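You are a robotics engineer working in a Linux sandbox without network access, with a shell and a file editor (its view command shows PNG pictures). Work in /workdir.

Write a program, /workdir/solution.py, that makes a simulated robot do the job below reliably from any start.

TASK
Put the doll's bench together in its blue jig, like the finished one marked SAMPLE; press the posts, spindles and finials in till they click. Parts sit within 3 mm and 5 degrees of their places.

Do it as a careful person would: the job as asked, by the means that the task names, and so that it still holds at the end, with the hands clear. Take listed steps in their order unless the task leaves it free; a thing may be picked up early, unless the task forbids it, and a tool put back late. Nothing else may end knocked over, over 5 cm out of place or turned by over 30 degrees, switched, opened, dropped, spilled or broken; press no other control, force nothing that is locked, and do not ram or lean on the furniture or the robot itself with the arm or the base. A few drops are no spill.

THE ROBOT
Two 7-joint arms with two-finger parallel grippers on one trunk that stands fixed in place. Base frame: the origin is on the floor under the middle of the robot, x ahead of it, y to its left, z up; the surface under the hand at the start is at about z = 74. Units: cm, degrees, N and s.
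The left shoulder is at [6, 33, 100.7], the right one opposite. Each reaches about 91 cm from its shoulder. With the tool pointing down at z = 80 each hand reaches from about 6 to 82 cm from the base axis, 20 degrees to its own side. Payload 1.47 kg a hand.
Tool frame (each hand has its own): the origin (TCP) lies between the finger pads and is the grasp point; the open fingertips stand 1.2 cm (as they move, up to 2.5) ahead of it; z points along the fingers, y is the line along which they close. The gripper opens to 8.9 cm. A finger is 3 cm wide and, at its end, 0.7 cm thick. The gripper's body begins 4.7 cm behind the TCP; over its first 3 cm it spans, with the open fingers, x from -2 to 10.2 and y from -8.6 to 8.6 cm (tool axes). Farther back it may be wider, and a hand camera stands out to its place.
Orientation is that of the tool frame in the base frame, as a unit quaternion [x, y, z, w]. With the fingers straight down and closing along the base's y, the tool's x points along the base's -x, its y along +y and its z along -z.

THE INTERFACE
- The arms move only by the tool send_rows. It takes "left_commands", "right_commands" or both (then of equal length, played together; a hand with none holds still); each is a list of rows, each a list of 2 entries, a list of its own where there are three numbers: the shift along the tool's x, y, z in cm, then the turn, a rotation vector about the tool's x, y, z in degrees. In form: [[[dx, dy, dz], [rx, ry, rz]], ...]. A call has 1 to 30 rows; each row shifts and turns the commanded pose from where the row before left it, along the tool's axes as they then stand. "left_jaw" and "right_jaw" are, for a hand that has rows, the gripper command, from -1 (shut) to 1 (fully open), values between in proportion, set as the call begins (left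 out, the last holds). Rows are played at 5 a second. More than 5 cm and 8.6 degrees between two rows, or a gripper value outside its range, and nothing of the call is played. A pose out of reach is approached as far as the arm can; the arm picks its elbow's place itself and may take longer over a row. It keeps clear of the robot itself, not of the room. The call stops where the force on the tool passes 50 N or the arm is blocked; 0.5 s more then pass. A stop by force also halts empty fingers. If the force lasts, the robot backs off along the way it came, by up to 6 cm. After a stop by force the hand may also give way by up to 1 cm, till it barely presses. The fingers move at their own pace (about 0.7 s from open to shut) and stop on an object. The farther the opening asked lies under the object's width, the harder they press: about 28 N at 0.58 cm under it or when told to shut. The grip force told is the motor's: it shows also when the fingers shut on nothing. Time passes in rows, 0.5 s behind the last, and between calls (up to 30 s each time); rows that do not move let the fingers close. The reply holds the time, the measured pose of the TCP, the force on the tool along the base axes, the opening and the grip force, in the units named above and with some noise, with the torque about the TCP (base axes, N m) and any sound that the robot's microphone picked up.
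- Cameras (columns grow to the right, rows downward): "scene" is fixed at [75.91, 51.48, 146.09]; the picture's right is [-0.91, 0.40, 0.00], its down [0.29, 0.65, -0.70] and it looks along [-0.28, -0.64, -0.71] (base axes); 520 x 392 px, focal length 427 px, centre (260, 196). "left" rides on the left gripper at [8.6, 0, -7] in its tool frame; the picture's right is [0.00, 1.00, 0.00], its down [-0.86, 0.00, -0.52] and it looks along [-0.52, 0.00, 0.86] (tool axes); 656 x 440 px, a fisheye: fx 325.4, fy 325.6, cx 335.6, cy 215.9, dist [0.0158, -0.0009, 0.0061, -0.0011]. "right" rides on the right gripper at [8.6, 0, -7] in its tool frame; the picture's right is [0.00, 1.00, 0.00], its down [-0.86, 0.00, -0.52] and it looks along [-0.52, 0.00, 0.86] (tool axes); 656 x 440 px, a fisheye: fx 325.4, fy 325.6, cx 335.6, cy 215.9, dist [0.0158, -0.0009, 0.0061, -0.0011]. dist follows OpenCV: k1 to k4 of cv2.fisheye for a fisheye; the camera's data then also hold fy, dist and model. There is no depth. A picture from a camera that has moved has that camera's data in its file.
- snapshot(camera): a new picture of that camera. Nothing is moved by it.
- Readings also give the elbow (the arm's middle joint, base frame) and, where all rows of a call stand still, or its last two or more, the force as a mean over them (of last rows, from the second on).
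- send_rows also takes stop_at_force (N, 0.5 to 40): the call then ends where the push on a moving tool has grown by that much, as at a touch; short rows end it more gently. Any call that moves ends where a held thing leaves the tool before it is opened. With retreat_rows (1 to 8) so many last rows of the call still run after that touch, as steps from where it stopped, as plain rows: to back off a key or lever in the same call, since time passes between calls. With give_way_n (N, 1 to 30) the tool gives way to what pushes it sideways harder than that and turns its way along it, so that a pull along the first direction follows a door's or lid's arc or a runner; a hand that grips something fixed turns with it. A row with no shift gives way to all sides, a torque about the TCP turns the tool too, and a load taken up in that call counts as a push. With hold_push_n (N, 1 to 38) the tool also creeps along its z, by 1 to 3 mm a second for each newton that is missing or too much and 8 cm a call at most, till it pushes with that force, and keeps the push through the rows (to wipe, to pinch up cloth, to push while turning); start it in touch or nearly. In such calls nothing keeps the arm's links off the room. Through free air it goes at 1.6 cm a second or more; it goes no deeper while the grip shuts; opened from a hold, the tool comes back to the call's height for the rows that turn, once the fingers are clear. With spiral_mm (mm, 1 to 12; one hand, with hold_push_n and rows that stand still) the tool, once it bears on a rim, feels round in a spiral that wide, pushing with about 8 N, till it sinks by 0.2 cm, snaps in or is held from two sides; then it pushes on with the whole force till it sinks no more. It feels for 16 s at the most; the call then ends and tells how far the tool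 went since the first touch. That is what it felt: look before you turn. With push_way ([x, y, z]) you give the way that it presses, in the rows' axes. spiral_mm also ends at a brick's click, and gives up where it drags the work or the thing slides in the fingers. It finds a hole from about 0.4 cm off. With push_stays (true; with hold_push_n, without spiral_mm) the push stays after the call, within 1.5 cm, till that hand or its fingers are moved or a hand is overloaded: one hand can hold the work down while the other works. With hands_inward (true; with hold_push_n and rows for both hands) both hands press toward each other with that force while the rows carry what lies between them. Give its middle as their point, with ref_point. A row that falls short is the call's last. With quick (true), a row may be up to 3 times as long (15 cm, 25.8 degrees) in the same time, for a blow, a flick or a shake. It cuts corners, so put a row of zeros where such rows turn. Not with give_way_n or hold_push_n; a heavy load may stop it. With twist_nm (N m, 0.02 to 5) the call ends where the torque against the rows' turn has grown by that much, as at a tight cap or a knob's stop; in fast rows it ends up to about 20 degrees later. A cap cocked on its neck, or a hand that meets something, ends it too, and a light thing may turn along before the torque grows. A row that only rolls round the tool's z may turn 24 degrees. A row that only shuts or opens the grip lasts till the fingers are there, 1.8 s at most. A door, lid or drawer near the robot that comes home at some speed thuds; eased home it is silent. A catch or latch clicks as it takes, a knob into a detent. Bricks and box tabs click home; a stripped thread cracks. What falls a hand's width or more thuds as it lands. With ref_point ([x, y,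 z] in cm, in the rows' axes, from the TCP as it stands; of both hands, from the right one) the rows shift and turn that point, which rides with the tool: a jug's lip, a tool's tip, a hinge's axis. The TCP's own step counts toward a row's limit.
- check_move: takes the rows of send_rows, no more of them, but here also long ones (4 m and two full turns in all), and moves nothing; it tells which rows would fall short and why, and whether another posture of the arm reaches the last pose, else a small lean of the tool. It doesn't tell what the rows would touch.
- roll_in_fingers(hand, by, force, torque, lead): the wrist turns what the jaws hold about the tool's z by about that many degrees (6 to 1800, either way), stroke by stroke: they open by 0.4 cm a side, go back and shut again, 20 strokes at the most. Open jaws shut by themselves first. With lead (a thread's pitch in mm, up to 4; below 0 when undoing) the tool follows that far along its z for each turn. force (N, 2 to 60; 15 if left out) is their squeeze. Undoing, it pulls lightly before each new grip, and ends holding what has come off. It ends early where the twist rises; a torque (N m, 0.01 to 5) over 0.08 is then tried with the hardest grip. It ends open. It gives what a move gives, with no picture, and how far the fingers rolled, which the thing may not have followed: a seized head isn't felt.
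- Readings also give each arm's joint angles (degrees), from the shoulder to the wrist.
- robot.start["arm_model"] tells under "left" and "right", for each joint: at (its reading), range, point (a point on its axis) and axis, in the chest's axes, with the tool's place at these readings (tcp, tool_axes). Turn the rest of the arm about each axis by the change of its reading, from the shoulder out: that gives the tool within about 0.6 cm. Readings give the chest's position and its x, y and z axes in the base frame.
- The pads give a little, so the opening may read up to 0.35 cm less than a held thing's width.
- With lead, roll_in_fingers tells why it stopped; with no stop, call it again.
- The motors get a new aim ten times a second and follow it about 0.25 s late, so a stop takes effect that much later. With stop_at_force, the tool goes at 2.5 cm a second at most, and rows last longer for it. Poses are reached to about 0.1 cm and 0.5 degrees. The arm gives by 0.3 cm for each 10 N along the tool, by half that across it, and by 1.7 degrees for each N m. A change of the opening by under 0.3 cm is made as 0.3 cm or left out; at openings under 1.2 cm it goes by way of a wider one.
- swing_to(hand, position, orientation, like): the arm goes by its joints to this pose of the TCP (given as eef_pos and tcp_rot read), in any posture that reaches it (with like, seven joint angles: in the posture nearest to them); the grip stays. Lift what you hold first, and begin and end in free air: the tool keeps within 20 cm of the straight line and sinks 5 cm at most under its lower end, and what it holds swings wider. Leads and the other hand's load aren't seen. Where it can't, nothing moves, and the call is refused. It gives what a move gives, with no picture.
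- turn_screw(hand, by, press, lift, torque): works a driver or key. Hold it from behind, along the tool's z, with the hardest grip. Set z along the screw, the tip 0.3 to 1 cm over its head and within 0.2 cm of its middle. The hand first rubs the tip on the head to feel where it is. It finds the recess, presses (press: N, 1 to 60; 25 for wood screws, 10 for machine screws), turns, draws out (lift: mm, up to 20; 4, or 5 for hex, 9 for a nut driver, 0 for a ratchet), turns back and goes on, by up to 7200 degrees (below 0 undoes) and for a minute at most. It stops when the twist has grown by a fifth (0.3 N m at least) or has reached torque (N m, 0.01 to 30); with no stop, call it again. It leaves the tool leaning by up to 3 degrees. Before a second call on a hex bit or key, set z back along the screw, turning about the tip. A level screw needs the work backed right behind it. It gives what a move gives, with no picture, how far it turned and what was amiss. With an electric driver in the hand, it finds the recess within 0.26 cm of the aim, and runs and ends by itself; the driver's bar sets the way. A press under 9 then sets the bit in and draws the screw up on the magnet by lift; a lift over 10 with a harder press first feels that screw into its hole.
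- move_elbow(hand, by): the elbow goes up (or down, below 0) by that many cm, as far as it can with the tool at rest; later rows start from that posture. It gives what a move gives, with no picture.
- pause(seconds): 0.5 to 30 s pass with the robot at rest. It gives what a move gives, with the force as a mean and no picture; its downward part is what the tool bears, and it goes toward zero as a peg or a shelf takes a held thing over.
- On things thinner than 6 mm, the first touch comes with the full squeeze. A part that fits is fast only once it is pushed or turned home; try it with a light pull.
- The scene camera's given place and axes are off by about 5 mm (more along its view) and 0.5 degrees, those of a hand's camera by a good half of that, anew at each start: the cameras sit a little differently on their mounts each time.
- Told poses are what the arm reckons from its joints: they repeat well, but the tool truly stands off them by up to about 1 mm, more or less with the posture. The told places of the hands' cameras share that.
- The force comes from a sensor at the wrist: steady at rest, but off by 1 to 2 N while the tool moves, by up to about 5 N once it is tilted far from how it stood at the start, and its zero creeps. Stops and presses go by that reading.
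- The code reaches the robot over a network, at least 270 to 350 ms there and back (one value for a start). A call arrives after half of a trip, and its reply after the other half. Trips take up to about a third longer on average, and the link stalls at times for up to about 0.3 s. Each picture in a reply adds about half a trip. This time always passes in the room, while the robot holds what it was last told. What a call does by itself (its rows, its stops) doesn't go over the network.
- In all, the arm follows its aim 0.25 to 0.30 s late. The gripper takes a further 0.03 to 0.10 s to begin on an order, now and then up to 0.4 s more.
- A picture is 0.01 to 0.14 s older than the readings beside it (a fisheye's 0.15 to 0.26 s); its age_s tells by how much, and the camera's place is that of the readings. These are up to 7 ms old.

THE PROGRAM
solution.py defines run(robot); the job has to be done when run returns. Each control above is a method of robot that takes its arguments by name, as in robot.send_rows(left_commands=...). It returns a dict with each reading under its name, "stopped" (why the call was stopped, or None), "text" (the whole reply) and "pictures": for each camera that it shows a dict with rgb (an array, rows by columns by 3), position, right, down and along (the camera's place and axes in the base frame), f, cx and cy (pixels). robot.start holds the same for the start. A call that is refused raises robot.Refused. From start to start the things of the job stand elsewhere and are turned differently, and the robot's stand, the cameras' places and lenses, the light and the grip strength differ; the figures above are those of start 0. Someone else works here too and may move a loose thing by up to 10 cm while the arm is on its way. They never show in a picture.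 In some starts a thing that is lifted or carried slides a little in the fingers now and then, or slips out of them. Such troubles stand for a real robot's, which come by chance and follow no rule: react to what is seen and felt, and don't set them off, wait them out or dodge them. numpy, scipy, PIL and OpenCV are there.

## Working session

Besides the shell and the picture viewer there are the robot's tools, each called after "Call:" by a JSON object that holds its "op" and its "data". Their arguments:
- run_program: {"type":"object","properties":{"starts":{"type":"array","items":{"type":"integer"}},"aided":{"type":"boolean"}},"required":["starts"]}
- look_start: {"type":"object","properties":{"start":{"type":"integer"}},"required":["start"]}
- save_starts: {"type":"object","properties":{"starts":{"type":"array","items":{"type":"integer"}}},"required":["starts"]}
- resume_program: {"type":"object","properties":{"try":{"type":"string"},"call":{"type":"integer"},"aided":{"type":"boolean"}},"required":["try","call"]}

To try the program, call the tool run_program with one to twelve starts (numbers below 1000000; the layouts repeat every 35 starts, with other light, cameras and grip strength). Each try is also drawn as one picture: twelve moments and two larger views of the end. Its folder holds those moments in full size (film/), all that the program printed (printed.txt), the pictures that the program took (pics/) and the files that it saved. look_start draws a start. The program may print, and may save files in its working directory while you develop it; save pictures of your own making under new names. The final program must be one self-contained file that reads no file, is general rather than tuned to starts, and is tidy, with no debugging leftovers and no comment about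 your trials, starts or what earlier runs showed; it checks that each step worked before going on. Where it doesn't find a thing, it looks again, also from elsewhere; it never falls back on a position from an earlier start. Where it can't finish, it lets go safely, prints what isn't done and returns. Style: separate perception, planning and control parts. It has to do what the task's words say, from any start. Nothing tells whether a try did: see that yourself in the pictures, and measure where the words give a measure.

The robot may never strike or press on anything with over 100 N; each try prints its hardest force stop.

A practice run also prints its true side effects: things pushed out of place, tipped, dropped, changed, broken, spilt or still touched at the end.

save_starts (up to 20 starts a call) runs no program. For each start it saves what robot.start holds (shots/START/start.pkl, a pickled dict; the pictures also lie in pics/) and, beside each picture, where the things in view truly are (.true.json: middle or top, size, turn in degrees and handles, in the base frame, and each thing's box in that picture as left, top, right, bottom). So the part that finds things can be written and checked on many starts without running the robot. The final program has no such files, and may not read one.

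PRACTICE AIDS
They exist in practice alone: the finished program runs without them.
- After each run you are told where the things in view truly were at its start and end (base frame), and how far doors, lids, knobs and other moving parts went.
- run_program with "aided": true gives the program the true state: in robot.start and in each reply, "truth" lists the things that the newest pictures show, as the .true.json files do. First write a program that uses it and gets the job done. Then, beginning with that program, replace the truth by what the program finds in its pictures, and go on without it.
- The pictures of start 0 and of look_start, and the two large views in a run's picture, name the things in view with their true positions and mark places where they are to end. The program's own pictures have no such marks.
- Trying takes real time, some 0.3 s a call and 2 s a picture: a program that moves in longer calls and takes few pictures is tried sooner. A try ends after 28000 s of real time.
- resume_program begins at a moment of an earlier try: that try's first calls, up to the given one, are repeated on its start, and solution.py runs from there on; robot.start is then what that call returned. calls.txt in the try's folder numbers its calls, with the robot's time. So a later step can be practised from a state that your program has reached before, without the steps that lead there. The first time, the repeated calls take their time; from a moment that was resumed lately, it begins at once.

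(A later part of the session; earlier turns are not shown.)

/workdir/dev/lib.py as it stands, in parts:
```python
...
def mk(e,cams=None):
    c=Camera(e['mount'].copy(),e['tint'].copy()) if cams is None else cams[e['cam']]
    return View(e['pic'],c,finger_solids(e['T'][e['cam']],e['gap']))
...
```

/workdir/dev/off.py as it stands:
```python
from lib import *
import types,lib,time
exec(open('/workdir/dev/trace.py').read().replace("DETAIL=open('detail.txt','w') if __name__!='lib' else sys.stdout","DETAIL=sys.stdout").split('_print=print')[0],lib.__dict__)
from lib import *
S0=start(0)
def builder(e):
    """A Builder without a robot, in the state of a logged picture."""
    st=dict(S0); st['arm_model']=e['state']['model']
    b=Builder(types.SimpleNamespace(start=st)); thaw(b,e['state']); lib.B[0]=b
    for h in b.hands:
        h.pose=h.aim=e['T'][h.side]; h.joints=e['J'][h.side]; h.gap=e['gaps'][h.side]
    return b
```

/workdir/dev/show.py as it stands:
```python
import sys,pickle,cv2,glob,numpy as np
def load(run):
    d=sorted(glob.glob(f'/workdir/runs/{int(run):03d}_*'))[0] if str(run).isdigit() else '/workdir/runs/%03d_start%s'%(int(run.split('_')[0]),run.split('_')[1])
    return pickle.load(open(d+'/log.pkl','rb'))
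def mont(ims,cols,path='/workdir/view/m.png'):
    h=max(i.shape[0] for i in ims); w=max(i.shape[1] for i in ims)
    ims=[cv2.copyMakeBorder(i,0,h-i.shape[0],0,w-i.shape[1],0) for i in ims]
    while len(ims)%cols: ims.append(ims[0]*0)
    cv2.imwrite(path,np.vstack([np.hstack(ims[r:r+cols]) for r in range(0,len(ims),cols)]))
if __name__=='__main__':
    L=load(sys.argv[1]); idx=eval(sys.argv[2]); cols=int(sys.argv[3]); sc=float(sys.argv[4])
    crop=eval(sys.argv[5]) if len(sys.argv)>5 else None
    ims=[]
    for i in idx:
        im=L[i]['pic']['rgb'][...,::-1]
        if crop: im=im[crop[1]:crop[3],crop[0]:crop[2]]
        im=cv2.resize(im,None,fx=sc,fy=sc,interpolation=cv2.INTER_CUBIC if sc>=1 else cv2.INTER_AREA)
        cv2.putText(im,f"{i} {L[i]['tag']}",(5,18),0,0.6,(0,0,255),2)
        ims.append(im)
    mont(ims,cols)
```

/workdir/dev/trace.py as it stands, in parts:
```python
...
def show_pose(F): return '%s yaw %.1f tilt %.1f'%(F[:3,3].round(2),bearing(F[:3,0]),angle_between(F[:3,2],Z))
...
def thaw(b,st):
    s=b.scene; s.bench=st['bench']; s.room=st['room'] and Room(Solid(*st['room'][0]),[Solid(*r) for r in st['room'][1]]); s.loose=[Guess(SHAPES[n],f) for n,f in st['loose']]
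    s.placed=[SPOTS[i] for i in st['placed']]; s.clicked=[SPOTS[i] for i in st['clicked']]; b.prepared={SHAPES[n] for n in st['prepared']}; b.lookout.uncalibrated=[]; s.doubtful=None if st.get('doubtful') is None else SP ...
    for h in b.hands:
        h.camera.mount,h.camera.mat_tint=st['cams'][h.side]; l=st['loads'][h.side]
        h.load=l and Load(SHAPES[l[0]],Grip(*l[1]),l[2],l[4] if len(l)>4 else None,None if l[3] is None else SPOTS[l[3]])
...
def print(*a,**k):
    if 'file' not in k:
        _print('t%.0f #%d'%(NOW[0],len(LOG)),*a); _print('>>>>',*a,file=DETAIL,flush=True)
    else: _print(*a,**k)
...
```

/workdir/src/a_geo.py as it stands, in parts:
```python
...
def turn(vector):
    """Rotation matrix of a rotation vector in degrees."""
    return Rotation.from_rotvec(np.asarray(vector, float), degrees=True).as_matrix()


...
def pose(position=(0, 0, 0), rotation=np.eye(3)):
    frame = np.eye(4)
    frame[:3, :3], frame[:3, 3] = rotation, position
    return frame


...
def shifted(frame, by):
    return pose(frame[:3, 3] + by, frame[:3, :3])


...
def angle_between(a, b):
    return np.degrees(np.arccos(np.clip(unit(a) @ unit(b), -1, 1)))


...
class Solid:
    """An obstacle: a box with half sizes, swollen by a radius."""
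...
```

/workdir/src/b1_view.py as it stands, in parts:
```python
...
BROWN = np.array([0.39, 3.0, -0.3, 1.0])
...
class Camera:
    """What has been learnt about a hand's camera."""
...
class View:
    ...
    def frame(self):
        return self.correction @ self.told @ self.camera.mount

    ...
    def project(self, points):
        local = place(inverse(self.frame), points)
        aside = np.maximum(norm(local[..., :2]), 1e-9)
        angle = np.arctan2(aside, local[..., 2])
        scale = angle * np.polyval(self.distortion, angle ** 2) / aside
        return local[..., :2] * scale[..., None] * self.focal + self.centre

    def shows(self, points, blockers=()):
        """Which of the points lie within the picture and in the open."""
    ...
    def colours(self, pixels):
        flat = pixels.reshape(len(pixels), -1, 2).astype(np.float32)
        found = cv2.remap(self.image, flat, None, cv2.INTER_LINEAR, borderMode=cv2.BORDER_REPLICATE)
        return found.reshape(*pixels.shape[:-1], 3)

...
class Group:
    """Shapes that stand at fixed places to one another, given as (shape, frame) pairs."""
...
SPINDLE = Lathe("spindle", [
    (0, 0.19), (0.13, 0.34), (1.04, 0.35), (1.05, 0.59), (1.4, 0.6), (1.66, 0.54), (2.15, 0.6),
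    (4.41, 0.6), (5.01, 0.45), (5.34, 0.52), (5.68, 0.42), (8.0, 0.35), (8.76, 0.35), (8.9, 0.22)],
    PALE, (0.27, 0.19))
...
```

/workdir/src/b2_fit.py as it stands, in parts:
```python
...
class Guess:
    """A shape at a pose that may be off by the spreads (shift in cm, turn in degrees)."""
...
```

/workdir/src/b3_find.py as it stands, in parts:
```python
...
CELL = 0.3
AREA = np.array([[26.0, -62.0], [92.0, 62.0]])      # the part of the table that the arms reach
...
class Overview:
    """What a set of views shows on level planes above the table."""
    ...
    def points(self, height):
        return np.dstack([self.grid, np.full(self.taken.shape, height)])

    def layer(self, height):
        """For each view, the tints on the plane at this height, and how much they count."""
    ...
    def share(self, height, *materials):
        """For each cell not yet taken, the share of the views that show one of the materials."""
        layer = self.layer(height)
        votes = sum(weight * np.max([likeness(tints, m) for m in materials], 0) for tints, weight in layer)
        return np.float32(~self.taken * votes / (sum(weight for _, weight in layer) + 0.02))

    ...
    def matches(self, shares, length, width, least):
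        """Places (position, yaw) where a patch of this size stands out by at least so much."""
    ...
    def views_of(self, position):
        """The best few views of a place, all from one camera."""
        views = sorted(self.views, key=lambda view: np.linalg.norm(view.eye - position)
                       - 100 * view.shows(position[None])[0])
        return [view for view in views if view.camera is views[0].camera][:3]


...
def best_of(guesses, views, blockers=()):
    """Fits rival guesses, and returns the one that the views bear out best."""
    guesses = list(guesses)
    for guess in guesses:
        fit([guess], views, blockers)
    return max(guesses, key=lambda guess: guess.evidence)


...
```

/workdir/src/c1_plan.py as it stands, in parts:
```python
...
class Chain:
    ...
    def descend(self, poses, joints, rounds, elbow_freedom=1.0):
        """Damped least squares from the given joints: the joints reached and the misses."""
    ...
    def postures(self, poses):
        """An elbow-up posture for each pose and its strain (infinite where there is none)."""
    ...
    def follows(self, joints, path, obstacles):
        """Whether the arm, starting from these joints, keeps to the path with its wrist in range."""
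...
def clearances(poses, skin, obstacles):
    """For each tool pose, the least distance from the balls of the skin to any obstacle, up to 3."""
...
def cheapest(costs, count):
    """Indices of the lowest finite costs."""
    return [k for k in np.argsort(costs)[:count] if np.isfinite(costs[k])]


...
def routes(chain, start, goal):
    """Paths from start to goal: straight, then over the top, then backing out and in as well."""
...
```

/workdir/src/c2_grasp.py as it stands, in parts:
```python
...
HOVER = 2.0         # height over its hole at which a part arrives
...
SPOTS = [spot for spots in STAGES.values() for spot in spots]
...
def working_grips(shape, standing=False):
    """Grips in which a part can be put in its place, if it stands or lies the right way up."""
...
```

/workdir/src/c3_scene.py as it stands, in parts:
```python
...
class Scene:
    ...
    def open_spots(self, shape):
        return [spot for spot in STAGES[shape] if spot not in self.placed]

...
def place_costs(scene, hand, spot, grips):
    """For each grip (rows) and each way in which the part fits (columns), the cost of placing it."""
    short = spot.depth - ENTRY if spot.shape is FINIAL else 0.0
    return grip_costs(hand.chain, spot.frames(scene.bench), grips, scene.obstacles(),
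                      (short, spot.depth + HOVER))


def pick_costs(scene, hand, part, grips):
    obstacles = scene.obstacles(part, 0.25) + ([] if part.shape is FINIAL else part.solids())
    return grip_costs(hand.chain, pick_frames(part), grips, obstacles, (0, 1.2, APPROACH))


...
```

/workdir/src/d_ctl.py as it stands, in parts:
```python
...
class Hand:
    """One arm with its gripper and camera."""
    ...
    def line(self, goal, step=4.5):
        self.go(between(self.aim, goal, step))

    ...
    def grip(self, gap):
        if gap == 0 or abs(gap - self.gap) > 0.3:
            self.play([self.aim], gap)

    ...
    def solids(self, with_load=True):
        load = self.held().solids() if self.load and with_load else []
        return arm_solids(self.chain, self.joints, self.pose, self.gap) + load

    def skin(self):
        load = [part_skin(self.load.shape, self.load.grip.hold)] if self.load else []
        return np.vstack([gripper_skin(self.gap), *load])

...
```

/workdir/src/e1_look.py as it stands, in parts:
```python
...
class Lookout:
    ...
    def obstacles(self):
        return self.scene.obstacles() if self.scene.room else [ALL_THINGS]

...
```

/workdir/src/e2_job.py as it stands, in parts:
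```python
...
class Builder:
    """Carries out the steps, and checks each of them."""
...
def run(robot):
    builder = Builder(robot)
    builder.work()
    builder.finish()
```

View /workdir/view/m.png

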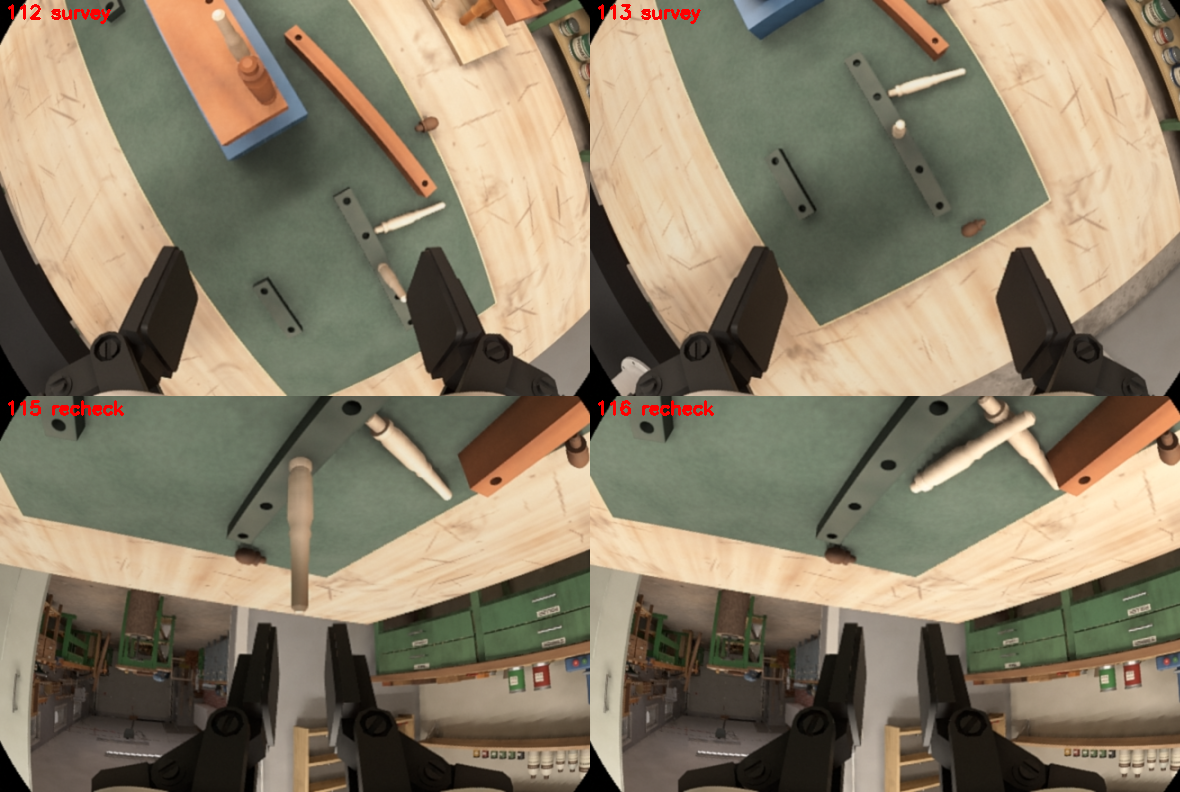

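```bash
cd /workdir/dev && cat >> off.py <<'EOF'
def stepstate(run,k):
    a,s=run.split('_'); st=pickle.load(open('/workdir/runs/%03d_start%s/steps.pkl'%(int(a),s),'rb'))[k]
    S=dict(S0); S['arm_model']=st['model']; b=Builder(types.SimpleNamespace(start=S)); thaw(b,st); lib.B[0]=b
    for h in b.hands: put(h,h.rest)
    return b
def put(h,T): h.pose=h.aim=T; h.joints=h.chain.postures([T])[0][0]
def fake():
    def go(self,path):
        j=self.joints
        for f in path: (j,),_=self.chain.descend(f[None],j[None],8)
        self.pose=self.aim=path[-1]; self.joints=j
    Hand.go=go; Hand.swing=lambda s,g,j:put(s,g); Hand.grip=lambda s,g:setattr(s,'gap',g)
def lean(T): return round(angle_between(T[:3,2],-Z))
def tp(T): return '%s z%s x%s'%(T[:3,3].round(1),T[:3,2].round(2),T[:3,0].round(2))
EOF
cat > t17.py <<'EOF'
from off import *
fake()
L=load('24_57'); b=stepstate('24_57',32); l,r=b.hands; e=L[115]
r.pose=r.aim=e['T']['right']; r.joints=e['J']['right']; r.gap=0.85
print(tp(r.pose),np.degrees(r.joints).round())
scene=b.scene; spot=r.load.spot; grip=r.load.grip; hand=r
frames = np.array([shifted(frame, (spot.depth + 0.3) * Z) for frame in spot.frames(scene.bench)])
poses = np.array([shifted(frame, (HOVER - 0.3) * Z) @ grip.hold for frame in frames])
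c=place_costs(scene, hand, spot, [grip])[0]; print(c.round(1))
for k in cheapest(c,4):
    print(tp(poses[k]),np.degrees(r.chain.postures(poses[[k]])[0]).round())
    obs=scene.obstacles()+l.solids(); skin=r.skin(); print('ends',clearances([r.aim,poses[k]],skin,obs))
    for path in routes(r.chain,r.aim,poses[k]):
        print('  ',len(path),clearances(path,skin,obs).min().round(2),r.chain.follows(r.joints,path[1:],obs),end=';')
    print()
print('--- 52')
b=stepstate('24_52',33); scene=b.scene; part=[p for p in scene.loose if p.shape is SPINDLE][0]; spot=scene.open_spots(SPINDLE)[0]
grips=working_grips(SPINDLE,True)
for h in b.hands:
    print(h.side,[lean(g.hold) for g in grips],'pick',pick_costs(scene,h,part,grips).min(1).round(1),'place',place_costs(scene,h,spot,grips).min(1).round(1))
EOF
python3 t17.py
```

```text
[ 72.6 -18.6  87.4] z[ 0.32 -0.56 -0.77] x[-0.39  0.66 -0.64] [ 19.  45.   6.  74. -50.  66. -73.]
[1.7 inf inf inf inf inf inf inf inf inf inf inf inf inf inf inf inf inf inf inf inf inf inf inf]
[71.3  6.9 95.6] z[ 0.    0.64 -0.77] x[-0.   -0.77 -0.64] [[22. 55. -0. 46. 41. 67. 99.]]
ends [2.02 1.79]
   32 -0.98 False;   34 -0.98 False;   36 -0.52 False;   38 0.79 False;   40 1.76 False;   42 1.68 False;   44 1.62 False;   40 -0.74 True;   42 -0.25 True;   44 0.02 True;   46 0.18 True;   48 1.76 True;   50 1.68 True;   52 1.62 True;   34 -0.69 False;   36 -0.37 False;   38 -0.08 False;   40 1.1 False;   42 1.76 False;   44 1.68 False;   46 1.62 False;   42 -0.95 True;   44 -0.51 True;   46 0.11 True;   48 0.25 True;   50 1.76 True;   52 1.68 True;   54 1.62 True;   34 -0.64 False;   36 -0.64 False;   38 -0.64 False;   40 -0.64 False;   42 -0.64 False;   44 -0.64 False;   46 -0.64 False;   42 -0.64 True;   44 -0.64 True;   46 -0.64 True;   48 -0.64 True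;   50 -0.64 True;   52 -0.64 True;   54 -0.64 True;   36 -0.64 False;   38 -0.64 False;   40 -0.64 False;   42 -0.64 False;   44 -0.64 False;   46 -0.64 False;   48 -0.64 False;   44 -0.64 True;   46 -0.64 True;   48 -0.64 True;   50 -0.64 True;   52 -0.64 True;   54 -0.64 True;   56 -0.64 True;
--- 52
left [25, 10, 40, 10, 25, 40, 55, 70] pick [inf inf inf inf inf inf 1.5 1.5] place [0.8 2.1 0.6 1.3 0.6 0.6 inf inf]
right [25, 10, 40, 10, 25, 40, 55, 70] pick [0.8 1.  0.8 0.7 0.7 0.8 0.9 0.8] place [inf inf inf inf inf inf inf inf]
```

```bash
cd /workdir && grep -v picture runs/024_start52/detail.txt | awk '/STEP 39 /,/slipped/' | cut -c1-200;  grep -v picture runs/024_start52/detail.txt | awk '/STEP 41 /,/slipped/' | cut -c1-170 | grep -v '^      .*n[78] ' | tail -32; cd dev; python3 show.py 24_52 "[152,153,156,157]" 2 0.9
```

```text
STEP 39 t1250.5
      r t1260.2 n14 p[51.59  0.55 84.51] e[ 5.68 -5.36  4.02] a[-0.8  2.8 -7.8] F[-0.3  0.4 -0.1] g0.00  row 11 (right hand): the held thing left the tool; the commanded pose is now the measured one 
>>>> Setback: the spindle slipped out of the fingers
STEP 41 t1359.9
      l t1364.7 n18 p[71.09  7.69 94.35] e[-0.02  0.02  0.01] a[-0.2 -0.1 -0.1] F[-0.5  0.4  0.5] g0.81   
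  watch False lean 60 ray [ 10.  59. -22.]
  measure views 1 base 0.84 n840 [72.53  4.63 76.69] yaw -73.8 tilt 0.1 part 0.61 n133 rel [0.11 0.18 3.01] yaw 89.6 tilt 0.8 rival 0 ['0.61', '0.62']
  miss [[-0.22, 0.06, -1.66]]
  measure views 1 base 0.80 n860 [72.55  4.65 76.69] yaw -73.8 tilt 0.0 part 0.59 n136 rel [-0.06 -0.27  1.27] yaw 89.8 tilt 0.7 rival 0 ['0.59', '0.54']
  miss [[0.28, 0.02, 0.08]]
  measure views 1 base 0.79 n864 [72.52  4.64 76.71] yaw -73.8 tilt 0.1 part 0.62 n134 rel [0.03 0.42 1.3 ] yaw 89.7 tilt 3.0 rival 1 ['0.59', '0.62']
  miss [[-0.42, -0.09, 0.05]]
  measure views 1 base 0.84 n868 [72.54  4.65 76.69] yaw -73.8 tilt 0.1 part 0.67 n135 rel [-0.04 -0.8   1.47] yaw 89.7 tilt 7.2 rival 1 ['0.67', '0.67']
  miss [[0.78, 0.19, -0.12]]
  measure views 1 base 0.78 n841 [72.53  4.65 76.69] yaw -73.8 tilt 0.1 part 0.73 n136 rel [-0.01  0.79  1.29] yaw 89.7 tilt 7.3 rival 1 ['0.71', '0.73']
  miss [[-0.76, -0.23, 0.06]]
  measure views 1 base 0.84 n872 [72.52  4.64 76.68] yaw -73.8 tilt 0.1 part 0.76 n136 rel [0.03 0.05 1.35] yaw 89.7 tilt 0.3 rival 0 ['0.76', '0.67']
  miss [[-0.06, 0.02, -0.0]]
      l t1415.1 n14 p[71.12  7.68 92.39] e[0.   0.17 1.55] a[-0.  -0.1  0. ] F[-0.5  0.2  1.2] g0.81 [3] row 6 (left hand): F; row's line, as far along as the tool got 
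  lower 3 N depth 0.19 [-0.5  0.2  1.2] False
      l t1417.3 n11 p[71.12  7.7  92.39] e[0.   0.19 1.55] a[-0.  -0.2 -0.2] F[0.1 0.1 1.3] g0.81 [6] row 6 (left hand): F; row's line, as far along as the tool got 
  lower 6 N depth 0.19 [0.1 0.1 1.3] False
      l t1420.0 n11 p[71.23  7.68 92.36] e[0.11 0.17 1.52] a[ 0.2 -0.7  0.1] F[0.2 0.2 1.6] g0.81 [10] row 8 (left hand): F; row's line, as far along as the tool got 
  lower 10 N depth 0.22 [0.2 0.2 1.6] False
      l t1421.7 n3 p[71.03  7.85 93.81] e[-0.03  0.17 -0.07] a[ 0.2 -0.2  0. ] F[-0.4  0.3  0.3] g0.81   
  measure views 1 base 0.86 n858 [72.49  4.66 76.7 ] yaw -73.8 tilt 0.1 part 0.68 n141 rel [-0.26 -0.52  2.37] yaw 89.8 tilt 5.4 rival 1 ['0.66', '0.68']
  miss [[0.57, -0.11, -1.02]]
>>>> Setback: the spindle would not go into its place
      l t1446.4 n30 p[ 55.99  55.1  100.61] e[-0.02  0.09 -0.08] a[-0.1 -0.3 -0.2] F[-0.4  0.1  0.4] g0.81   
      l t1447.7 n1 p[ 55.97  55.07 100.56] e[-0.04  0.06 -0.13] a[-0.2 -0.3 -0.2] F[-0.4  0.3  0. ] g0.81   
      l t1450.0 n6 p[ 43.41  46.58 101.68] e[ 3.71  2.63 -0.43] a[2.7 4.6 0.2] F[-0.1  0.3  0.3] g0.00  row 4 (left hand): the held thing left the tool; the commanded pos
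>>>> Setback: the spindle slipped out of the fingers
```

View /workdir/view/m.png

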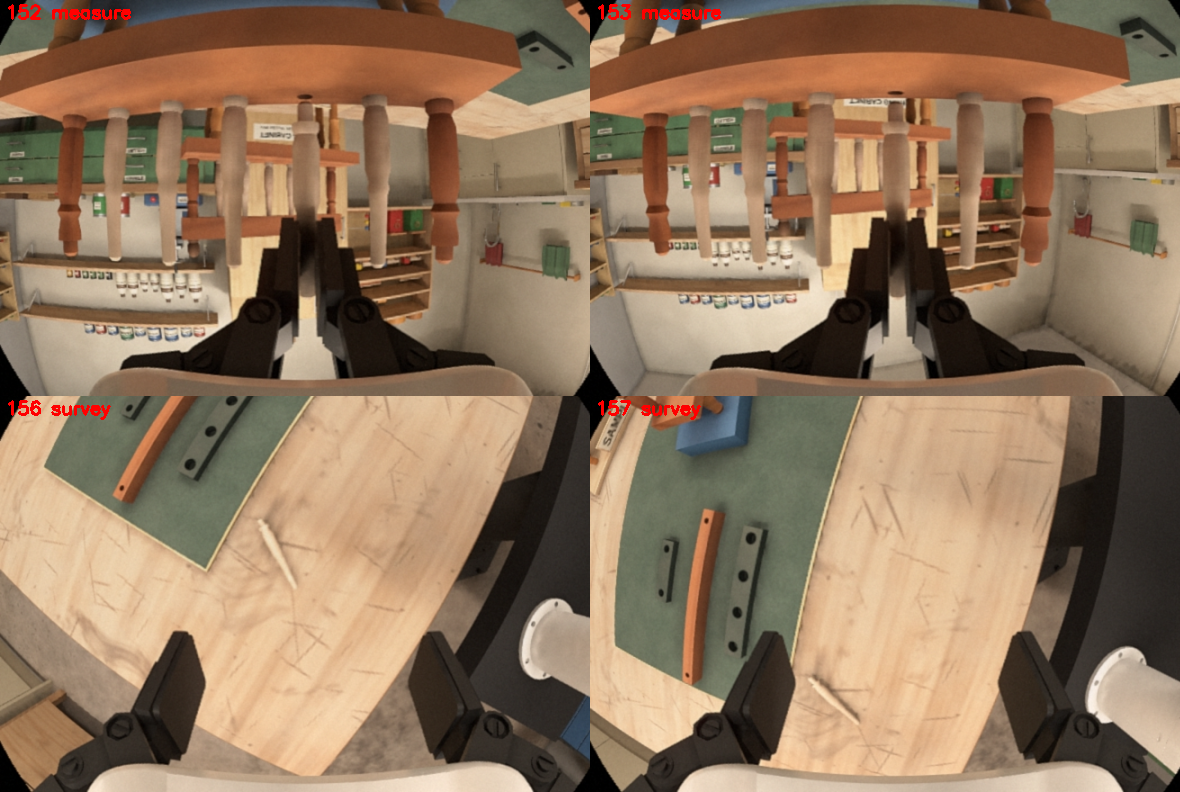

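```bash
cd /workdir && grep -v '^      ' runs/024_start46/detail.txt | awk '/slipped/,0' | cut -c1-200 | grep -v SURVEY | head -20; echo; grep -B6 -A12 'fell short' runs/024_start64/detail.txt | grep -v picture | cut -c1-200 | head -12;  grep -v '^      ' runs/024_start64/detail.txt | awk '/fell short/,0' | cut -c1-200 | grep -v 'SURVEY\|push\|miss' | head -24; cd dev; python3 show.py 24_46 "[133,134,153,154]" 2 0.9
```

```text
>>>> Setback: the finial slipped out of the fingers
    fini [ 57.2 -22.6  75.7] 0.83 | fini [89.5 12.  75. ] 0.55
STEP 41 t1421.2
PICK t1421 ('finial', 'left', array([89.5, 12. , 75. ]), 'cost 4.0 lean 45', None)
  refit study moved [-0.04 -0.02 -0.16] turn 2.5 sup 0.21 n156
>>>> Setback: the finial is no longer where it was seen
    fini [ 57.1 -22.6  75.6] 0.64
    fini [ 57.1 -22.6  75.7] 0.64
STEP 42 t1603.5
PICK t1604 ('finial', 'right', array([ 57.1, -22.6,  75.7]), 'cost 3.3 lean 15', None)
  refit study moved [ 0.13 -0.03 -0.  ] turn 6.1 sup 0.82 n150
PICK t1647 Pickup(cost=inf, hand=None, part=None, grip=None, tool=None, spot=None)
STEP 43 t1646.6
>>>> Setback: no finial was found within reach
    fini [ 57.2 -22.6  75.7] 0.72 | fini [89.4 12.1 75. ] 0.47
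STEP 44 t1704.8
PICK t1705 ('finial', 'left', array([89.4, 12.1, 75. ]), 'cost 3.9 lean 45', None)
  refit study moved [ 0.06 -0.08 -0.19] turn 176.6 sup 0.31 n168
>>>> Setback: the finial is no longer where it was seen
    fini [ 57.2 -22.5  75.8] 0.65 | fini [89.3 12.4 75.1] 0.50

STEP 40 t1264.9
      r t1272.3 n30 p[60.25 12.4  99.01] e[ 0.16 -0.05  0.11] a[ 0.3 -0.4  0. ] F[ 0.8  0.5 -0.1] g1.48   
      r t1274.4 n5 p[62.99 12.8  99.01] e[ 0.17 -0.07  0.11] a[ 0.2 -0.1  0.2] F[ 0.8  0.7 -0.1] g1.48   
      l t1276.1 n1 p[ 55.73  54.81 100.75] e[-0.29 -0.18  0.07] a[0.1 0.1 0.3] F[-0.8  0.4  0.8] g8.87 [1.0]  
      l t1283.5 n30 p[ 55.14   2.26 106.85] e[-0.02 -0.24  3.29] a[0.1 0.2 0.5] F[-1.2  0.5  0.6] g8.87   
      l t1285.2 n3 p[ 55.14   2.26 106.85] e[-0.02 -0.24  3.29] a[0.1 0.2 0.5] F[-1.1  0.5  0.6] g8.87   
>>>> Setback: the left hand fell short of its aim
      r t1288.1 n7 p[ 62.96  12.81 102.41] e[-0.03  0.01 -0.1 ] a[0. 0. 0.] F[ 0.9  0.7 -0.1] g1.48 [12]  
      l t1295.8 n30 p[ 56.12  55.05 100.64] e[ 0.1   0.06 -0.04] a[ 0.1 -0.1 -0.3] F[-0.8  0.4  0.5] g8.87   
      l t1297.2 n1 p[ 56.14  55.05 100.69] e[0.12 0.06 0.01] a[ 0.2 -0.3 -0.3] F[-0.9  0.2  0.8] g8.87   
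      r t1302.7 n21 p[ 55.7  -55.03 100.58] e[-0.3  -0.02 -0.1 ] a[-0.1 -0.3 -0.2] F[1.1 0.1 0.5] g1.48   
      l t1308.0 n6 p[40.86 47.35 97.03] e[ 0.12  0.12 -0.08] a[ 0.1 -0.2 -0.1] F[-1.2  0.   0.8] g8.87   
>>>> Setback: the left hand fell short of its aim
    fini [ 74.6 -21.6  75.6] 0.81
STEP 41 t1355.3
  watch True lean 90 ray [ -5. -19.  -5.]
  measure views 2 base 0.72 n599 [62.5   2.   76.71] yaw -89.8 tilt 0.2 part 0.68 n103 rel [0.   0.23 2.9 ] yaw 89.9 tilt 0.7 rival 1 ['0.68', '0.68']
  measure views 2 base 0.77 n643 [62.55  1.99 76.69] yaw -89.9 tilt 0.1 part 0.79 n100 rel [ 0.03 -0.13  1.2 ] yaw 90.0 tilt 0.4 rival 0 ['0.79', '0.83']
  measure views 2 base 0.74 n634 [62.54  1.99 76.71] yaw -89.9 tilt 0.1 part 0.75 n99 rel [0.01 0.02 1.06] yaw 90.0 tilt 0.7 rival 1 ['0.74', '0.75']
  lower 3 N depth 0.68 [1.1 1.4 1. ] False
  judge views 2 base 0.70 n546 [62.52  1.98 76.71] yaw -89.8 tilt 0.1 part 0.93 n116 rel [-0.02 -0.01  0.09] yaw -0.1 tilt 0.1 rival 0 ['0.93', '0.94']
STEP 42 t1391.9
PRESS t1392 left cost 1.1 lean 0 15
STEP 43 t1441.3
>>>> Setback: no finial was found within reach
    fini [ 74.6 -21.7  75.7] 0.81
STEP 44 t1505.7
PICK t1506 ('finial', 'right', array([ 74.6, -21.7,  75.7]), 'cost 1.7 lean 0', 14)
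  refit study moved [-0.03 -0.03  0.08] turn 1.3 sup 0.81 n149
PICK t1526 ('finial', 'right', array([ 74.6, -21.7,  75.7]), 'cost 1.6 lean 0', 14)
  refit recheck moved [-0.01 -0.04  0.  ] turn 0.3 sup 0.99 n80
STEP 45 t1546.7
  watch True lean 90 ray [ -6. -23.  -6.]
  measure views 2 base 0.83 n474 [62.6   1.96 76.75] yaw -89.9 tilt 0.1 part 0.81 n83 rel [ 0.07 -0.05  2.74] yaw 60.3 tilt 1.3 rival 1 ['0.81', '0.81']
  measure views 2 base 0.81 n540 [62.61  1.98 76.76] yaw -90.0 tilt 0.1 part 0.71 n59 rel [-0.01 -0.09  1.09] yaw 60.9 tilt 0.5 rival 1 ['0.69', '0.71']
  measure views 2 base 0.81 n542 [62.61  1.96 76.75] yaw -90.0 tilt 0.1 part 0.74 n58 rel [-0.08 -0.02  1.09] yaw 60.9 tilt 0.1 rival 0 ['0.74', '0.71']
```

View /workdir/view/m.png

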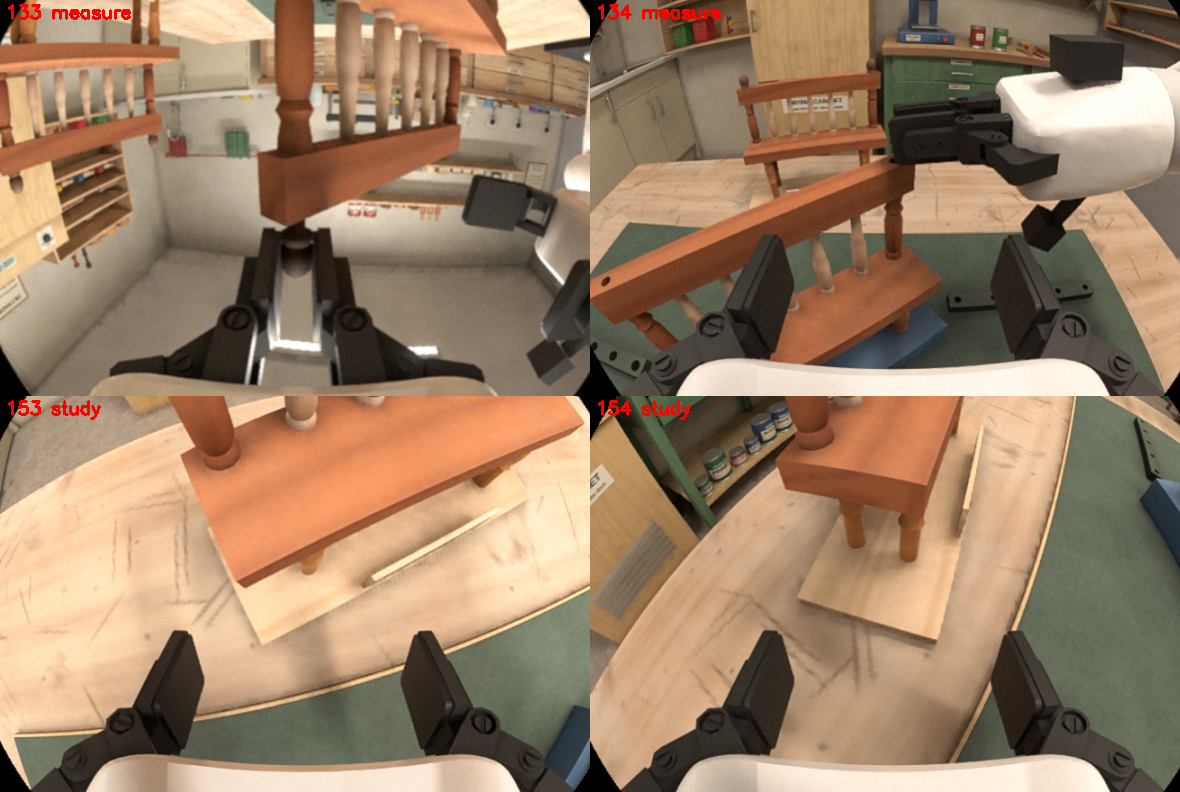

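```bash
cd /workdir/dev && cat > t18.py <<'EOF'
from off import *
lib.AREA[1,0]=112
ims=[]
for run in ('24_46','24_47','24_52','24_68'):
    L=load(run); e=L[24]; cams={s:Camera(*[x.copy() for x in e['state']['cams'][s]]) for s in ('left','right')}
    V=[mk(x,cams) for x in L[:12]]; o=Overview(V); mat=Solid(*e['state']['room'][0])
    pts=o.points(74.6); acc=0; W=0
    for v,(t,w) in zip(V,o.layer(74.6)): w=w**6+1e-9*v.shows(pts); acc=acc+w[...,None]*v.colours(v.project(pts)); W=W+w[...,None]
    im=(acc/(W+1e-12)).astype(np.uint8)[...,::-1].copy()
    for x in range(30,112,10): cv2.line(im,(int((x-26)/CELL),0),(int((x-26)/CELL),8),(0,0,255),1)
    ims.append(im[::-1])
    sample=Group([(s.shape,s.frame) for s in SPOTS])
    for h in (82.5,83.5,84.5):
        m=list(o.matches(o.share(h,BROWN),23,5.8,0.15))[:1]
        for p,yaw in m:
            g=best_of([Guess(sample,pose([*p,h-8.1],turn(Z*(yaw+k))),[1,1,0.6],[0.3,0.3,2]) for k in (0,180)],o.views_of(np.array([*p,h])))
            print(run,h,show_pose(g.frame),'%.2f'%g.support,'mat',mat.frame[:2,3].round(1))
mont(ims,4)
EOF
python3 t18.py
```

```text
24_46 82.5 [105.87  14.01  74.28] yaw -88.9 tilt 0.0 0.07 mat [64.2  2.2]
24_46 83.5 [104.22  13.5   75.57] yaw -88.8 tilt 0.0 0.08 mat [64.2  2.2]
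24_46 84.5 [103.08  15.28  76.44] yaw -89.8 tilt 0.0 0.06 mat [64.2  2.2]
24_47 82.5 [105.42  19.69  74.28] yaw -89.0 tilt 0.0 0.03 mat [69.5 -7.7]
24_47 83.5 [94.85 -4.27 75.21] yaw -14.8 tilt 0.0 0.08 mat [69.5 -7.7]
24_47 84.5 [94.39 -4.42 76.39] yaw -13.9 tilt 0.0 0.09 mat [69.5 -7.7]
24_52 82.5 [97.14 11.34 75.13] yaw -104.0 tilt 0.2 0.40 mat [69.2  7.3]
24_52 83.5 [97.15 11.35 76.27] yaw -103.9 tilt 0.2 0.85 mat [69.2  7.3]
24_52 84.5 [97.14 11.34 76.27] yaw -103.9 tilt 0.2 0.84 mat [69.2  7.3]
24_68 82.5 [106.28  14.33  74.66] yaw -89.8 tilt 0.0 0.09 mat [64.2 12.4]
24_68 83.5 [91.03 15.69 76.31] yaw -73.5 tilt 0.1 0.85 mat [64.2 12.4]
24_68 84.5 [91.03 15.69 76.31] yaw -73.5 tilt 0.1 0.85 mat [64.2 12.4]
```

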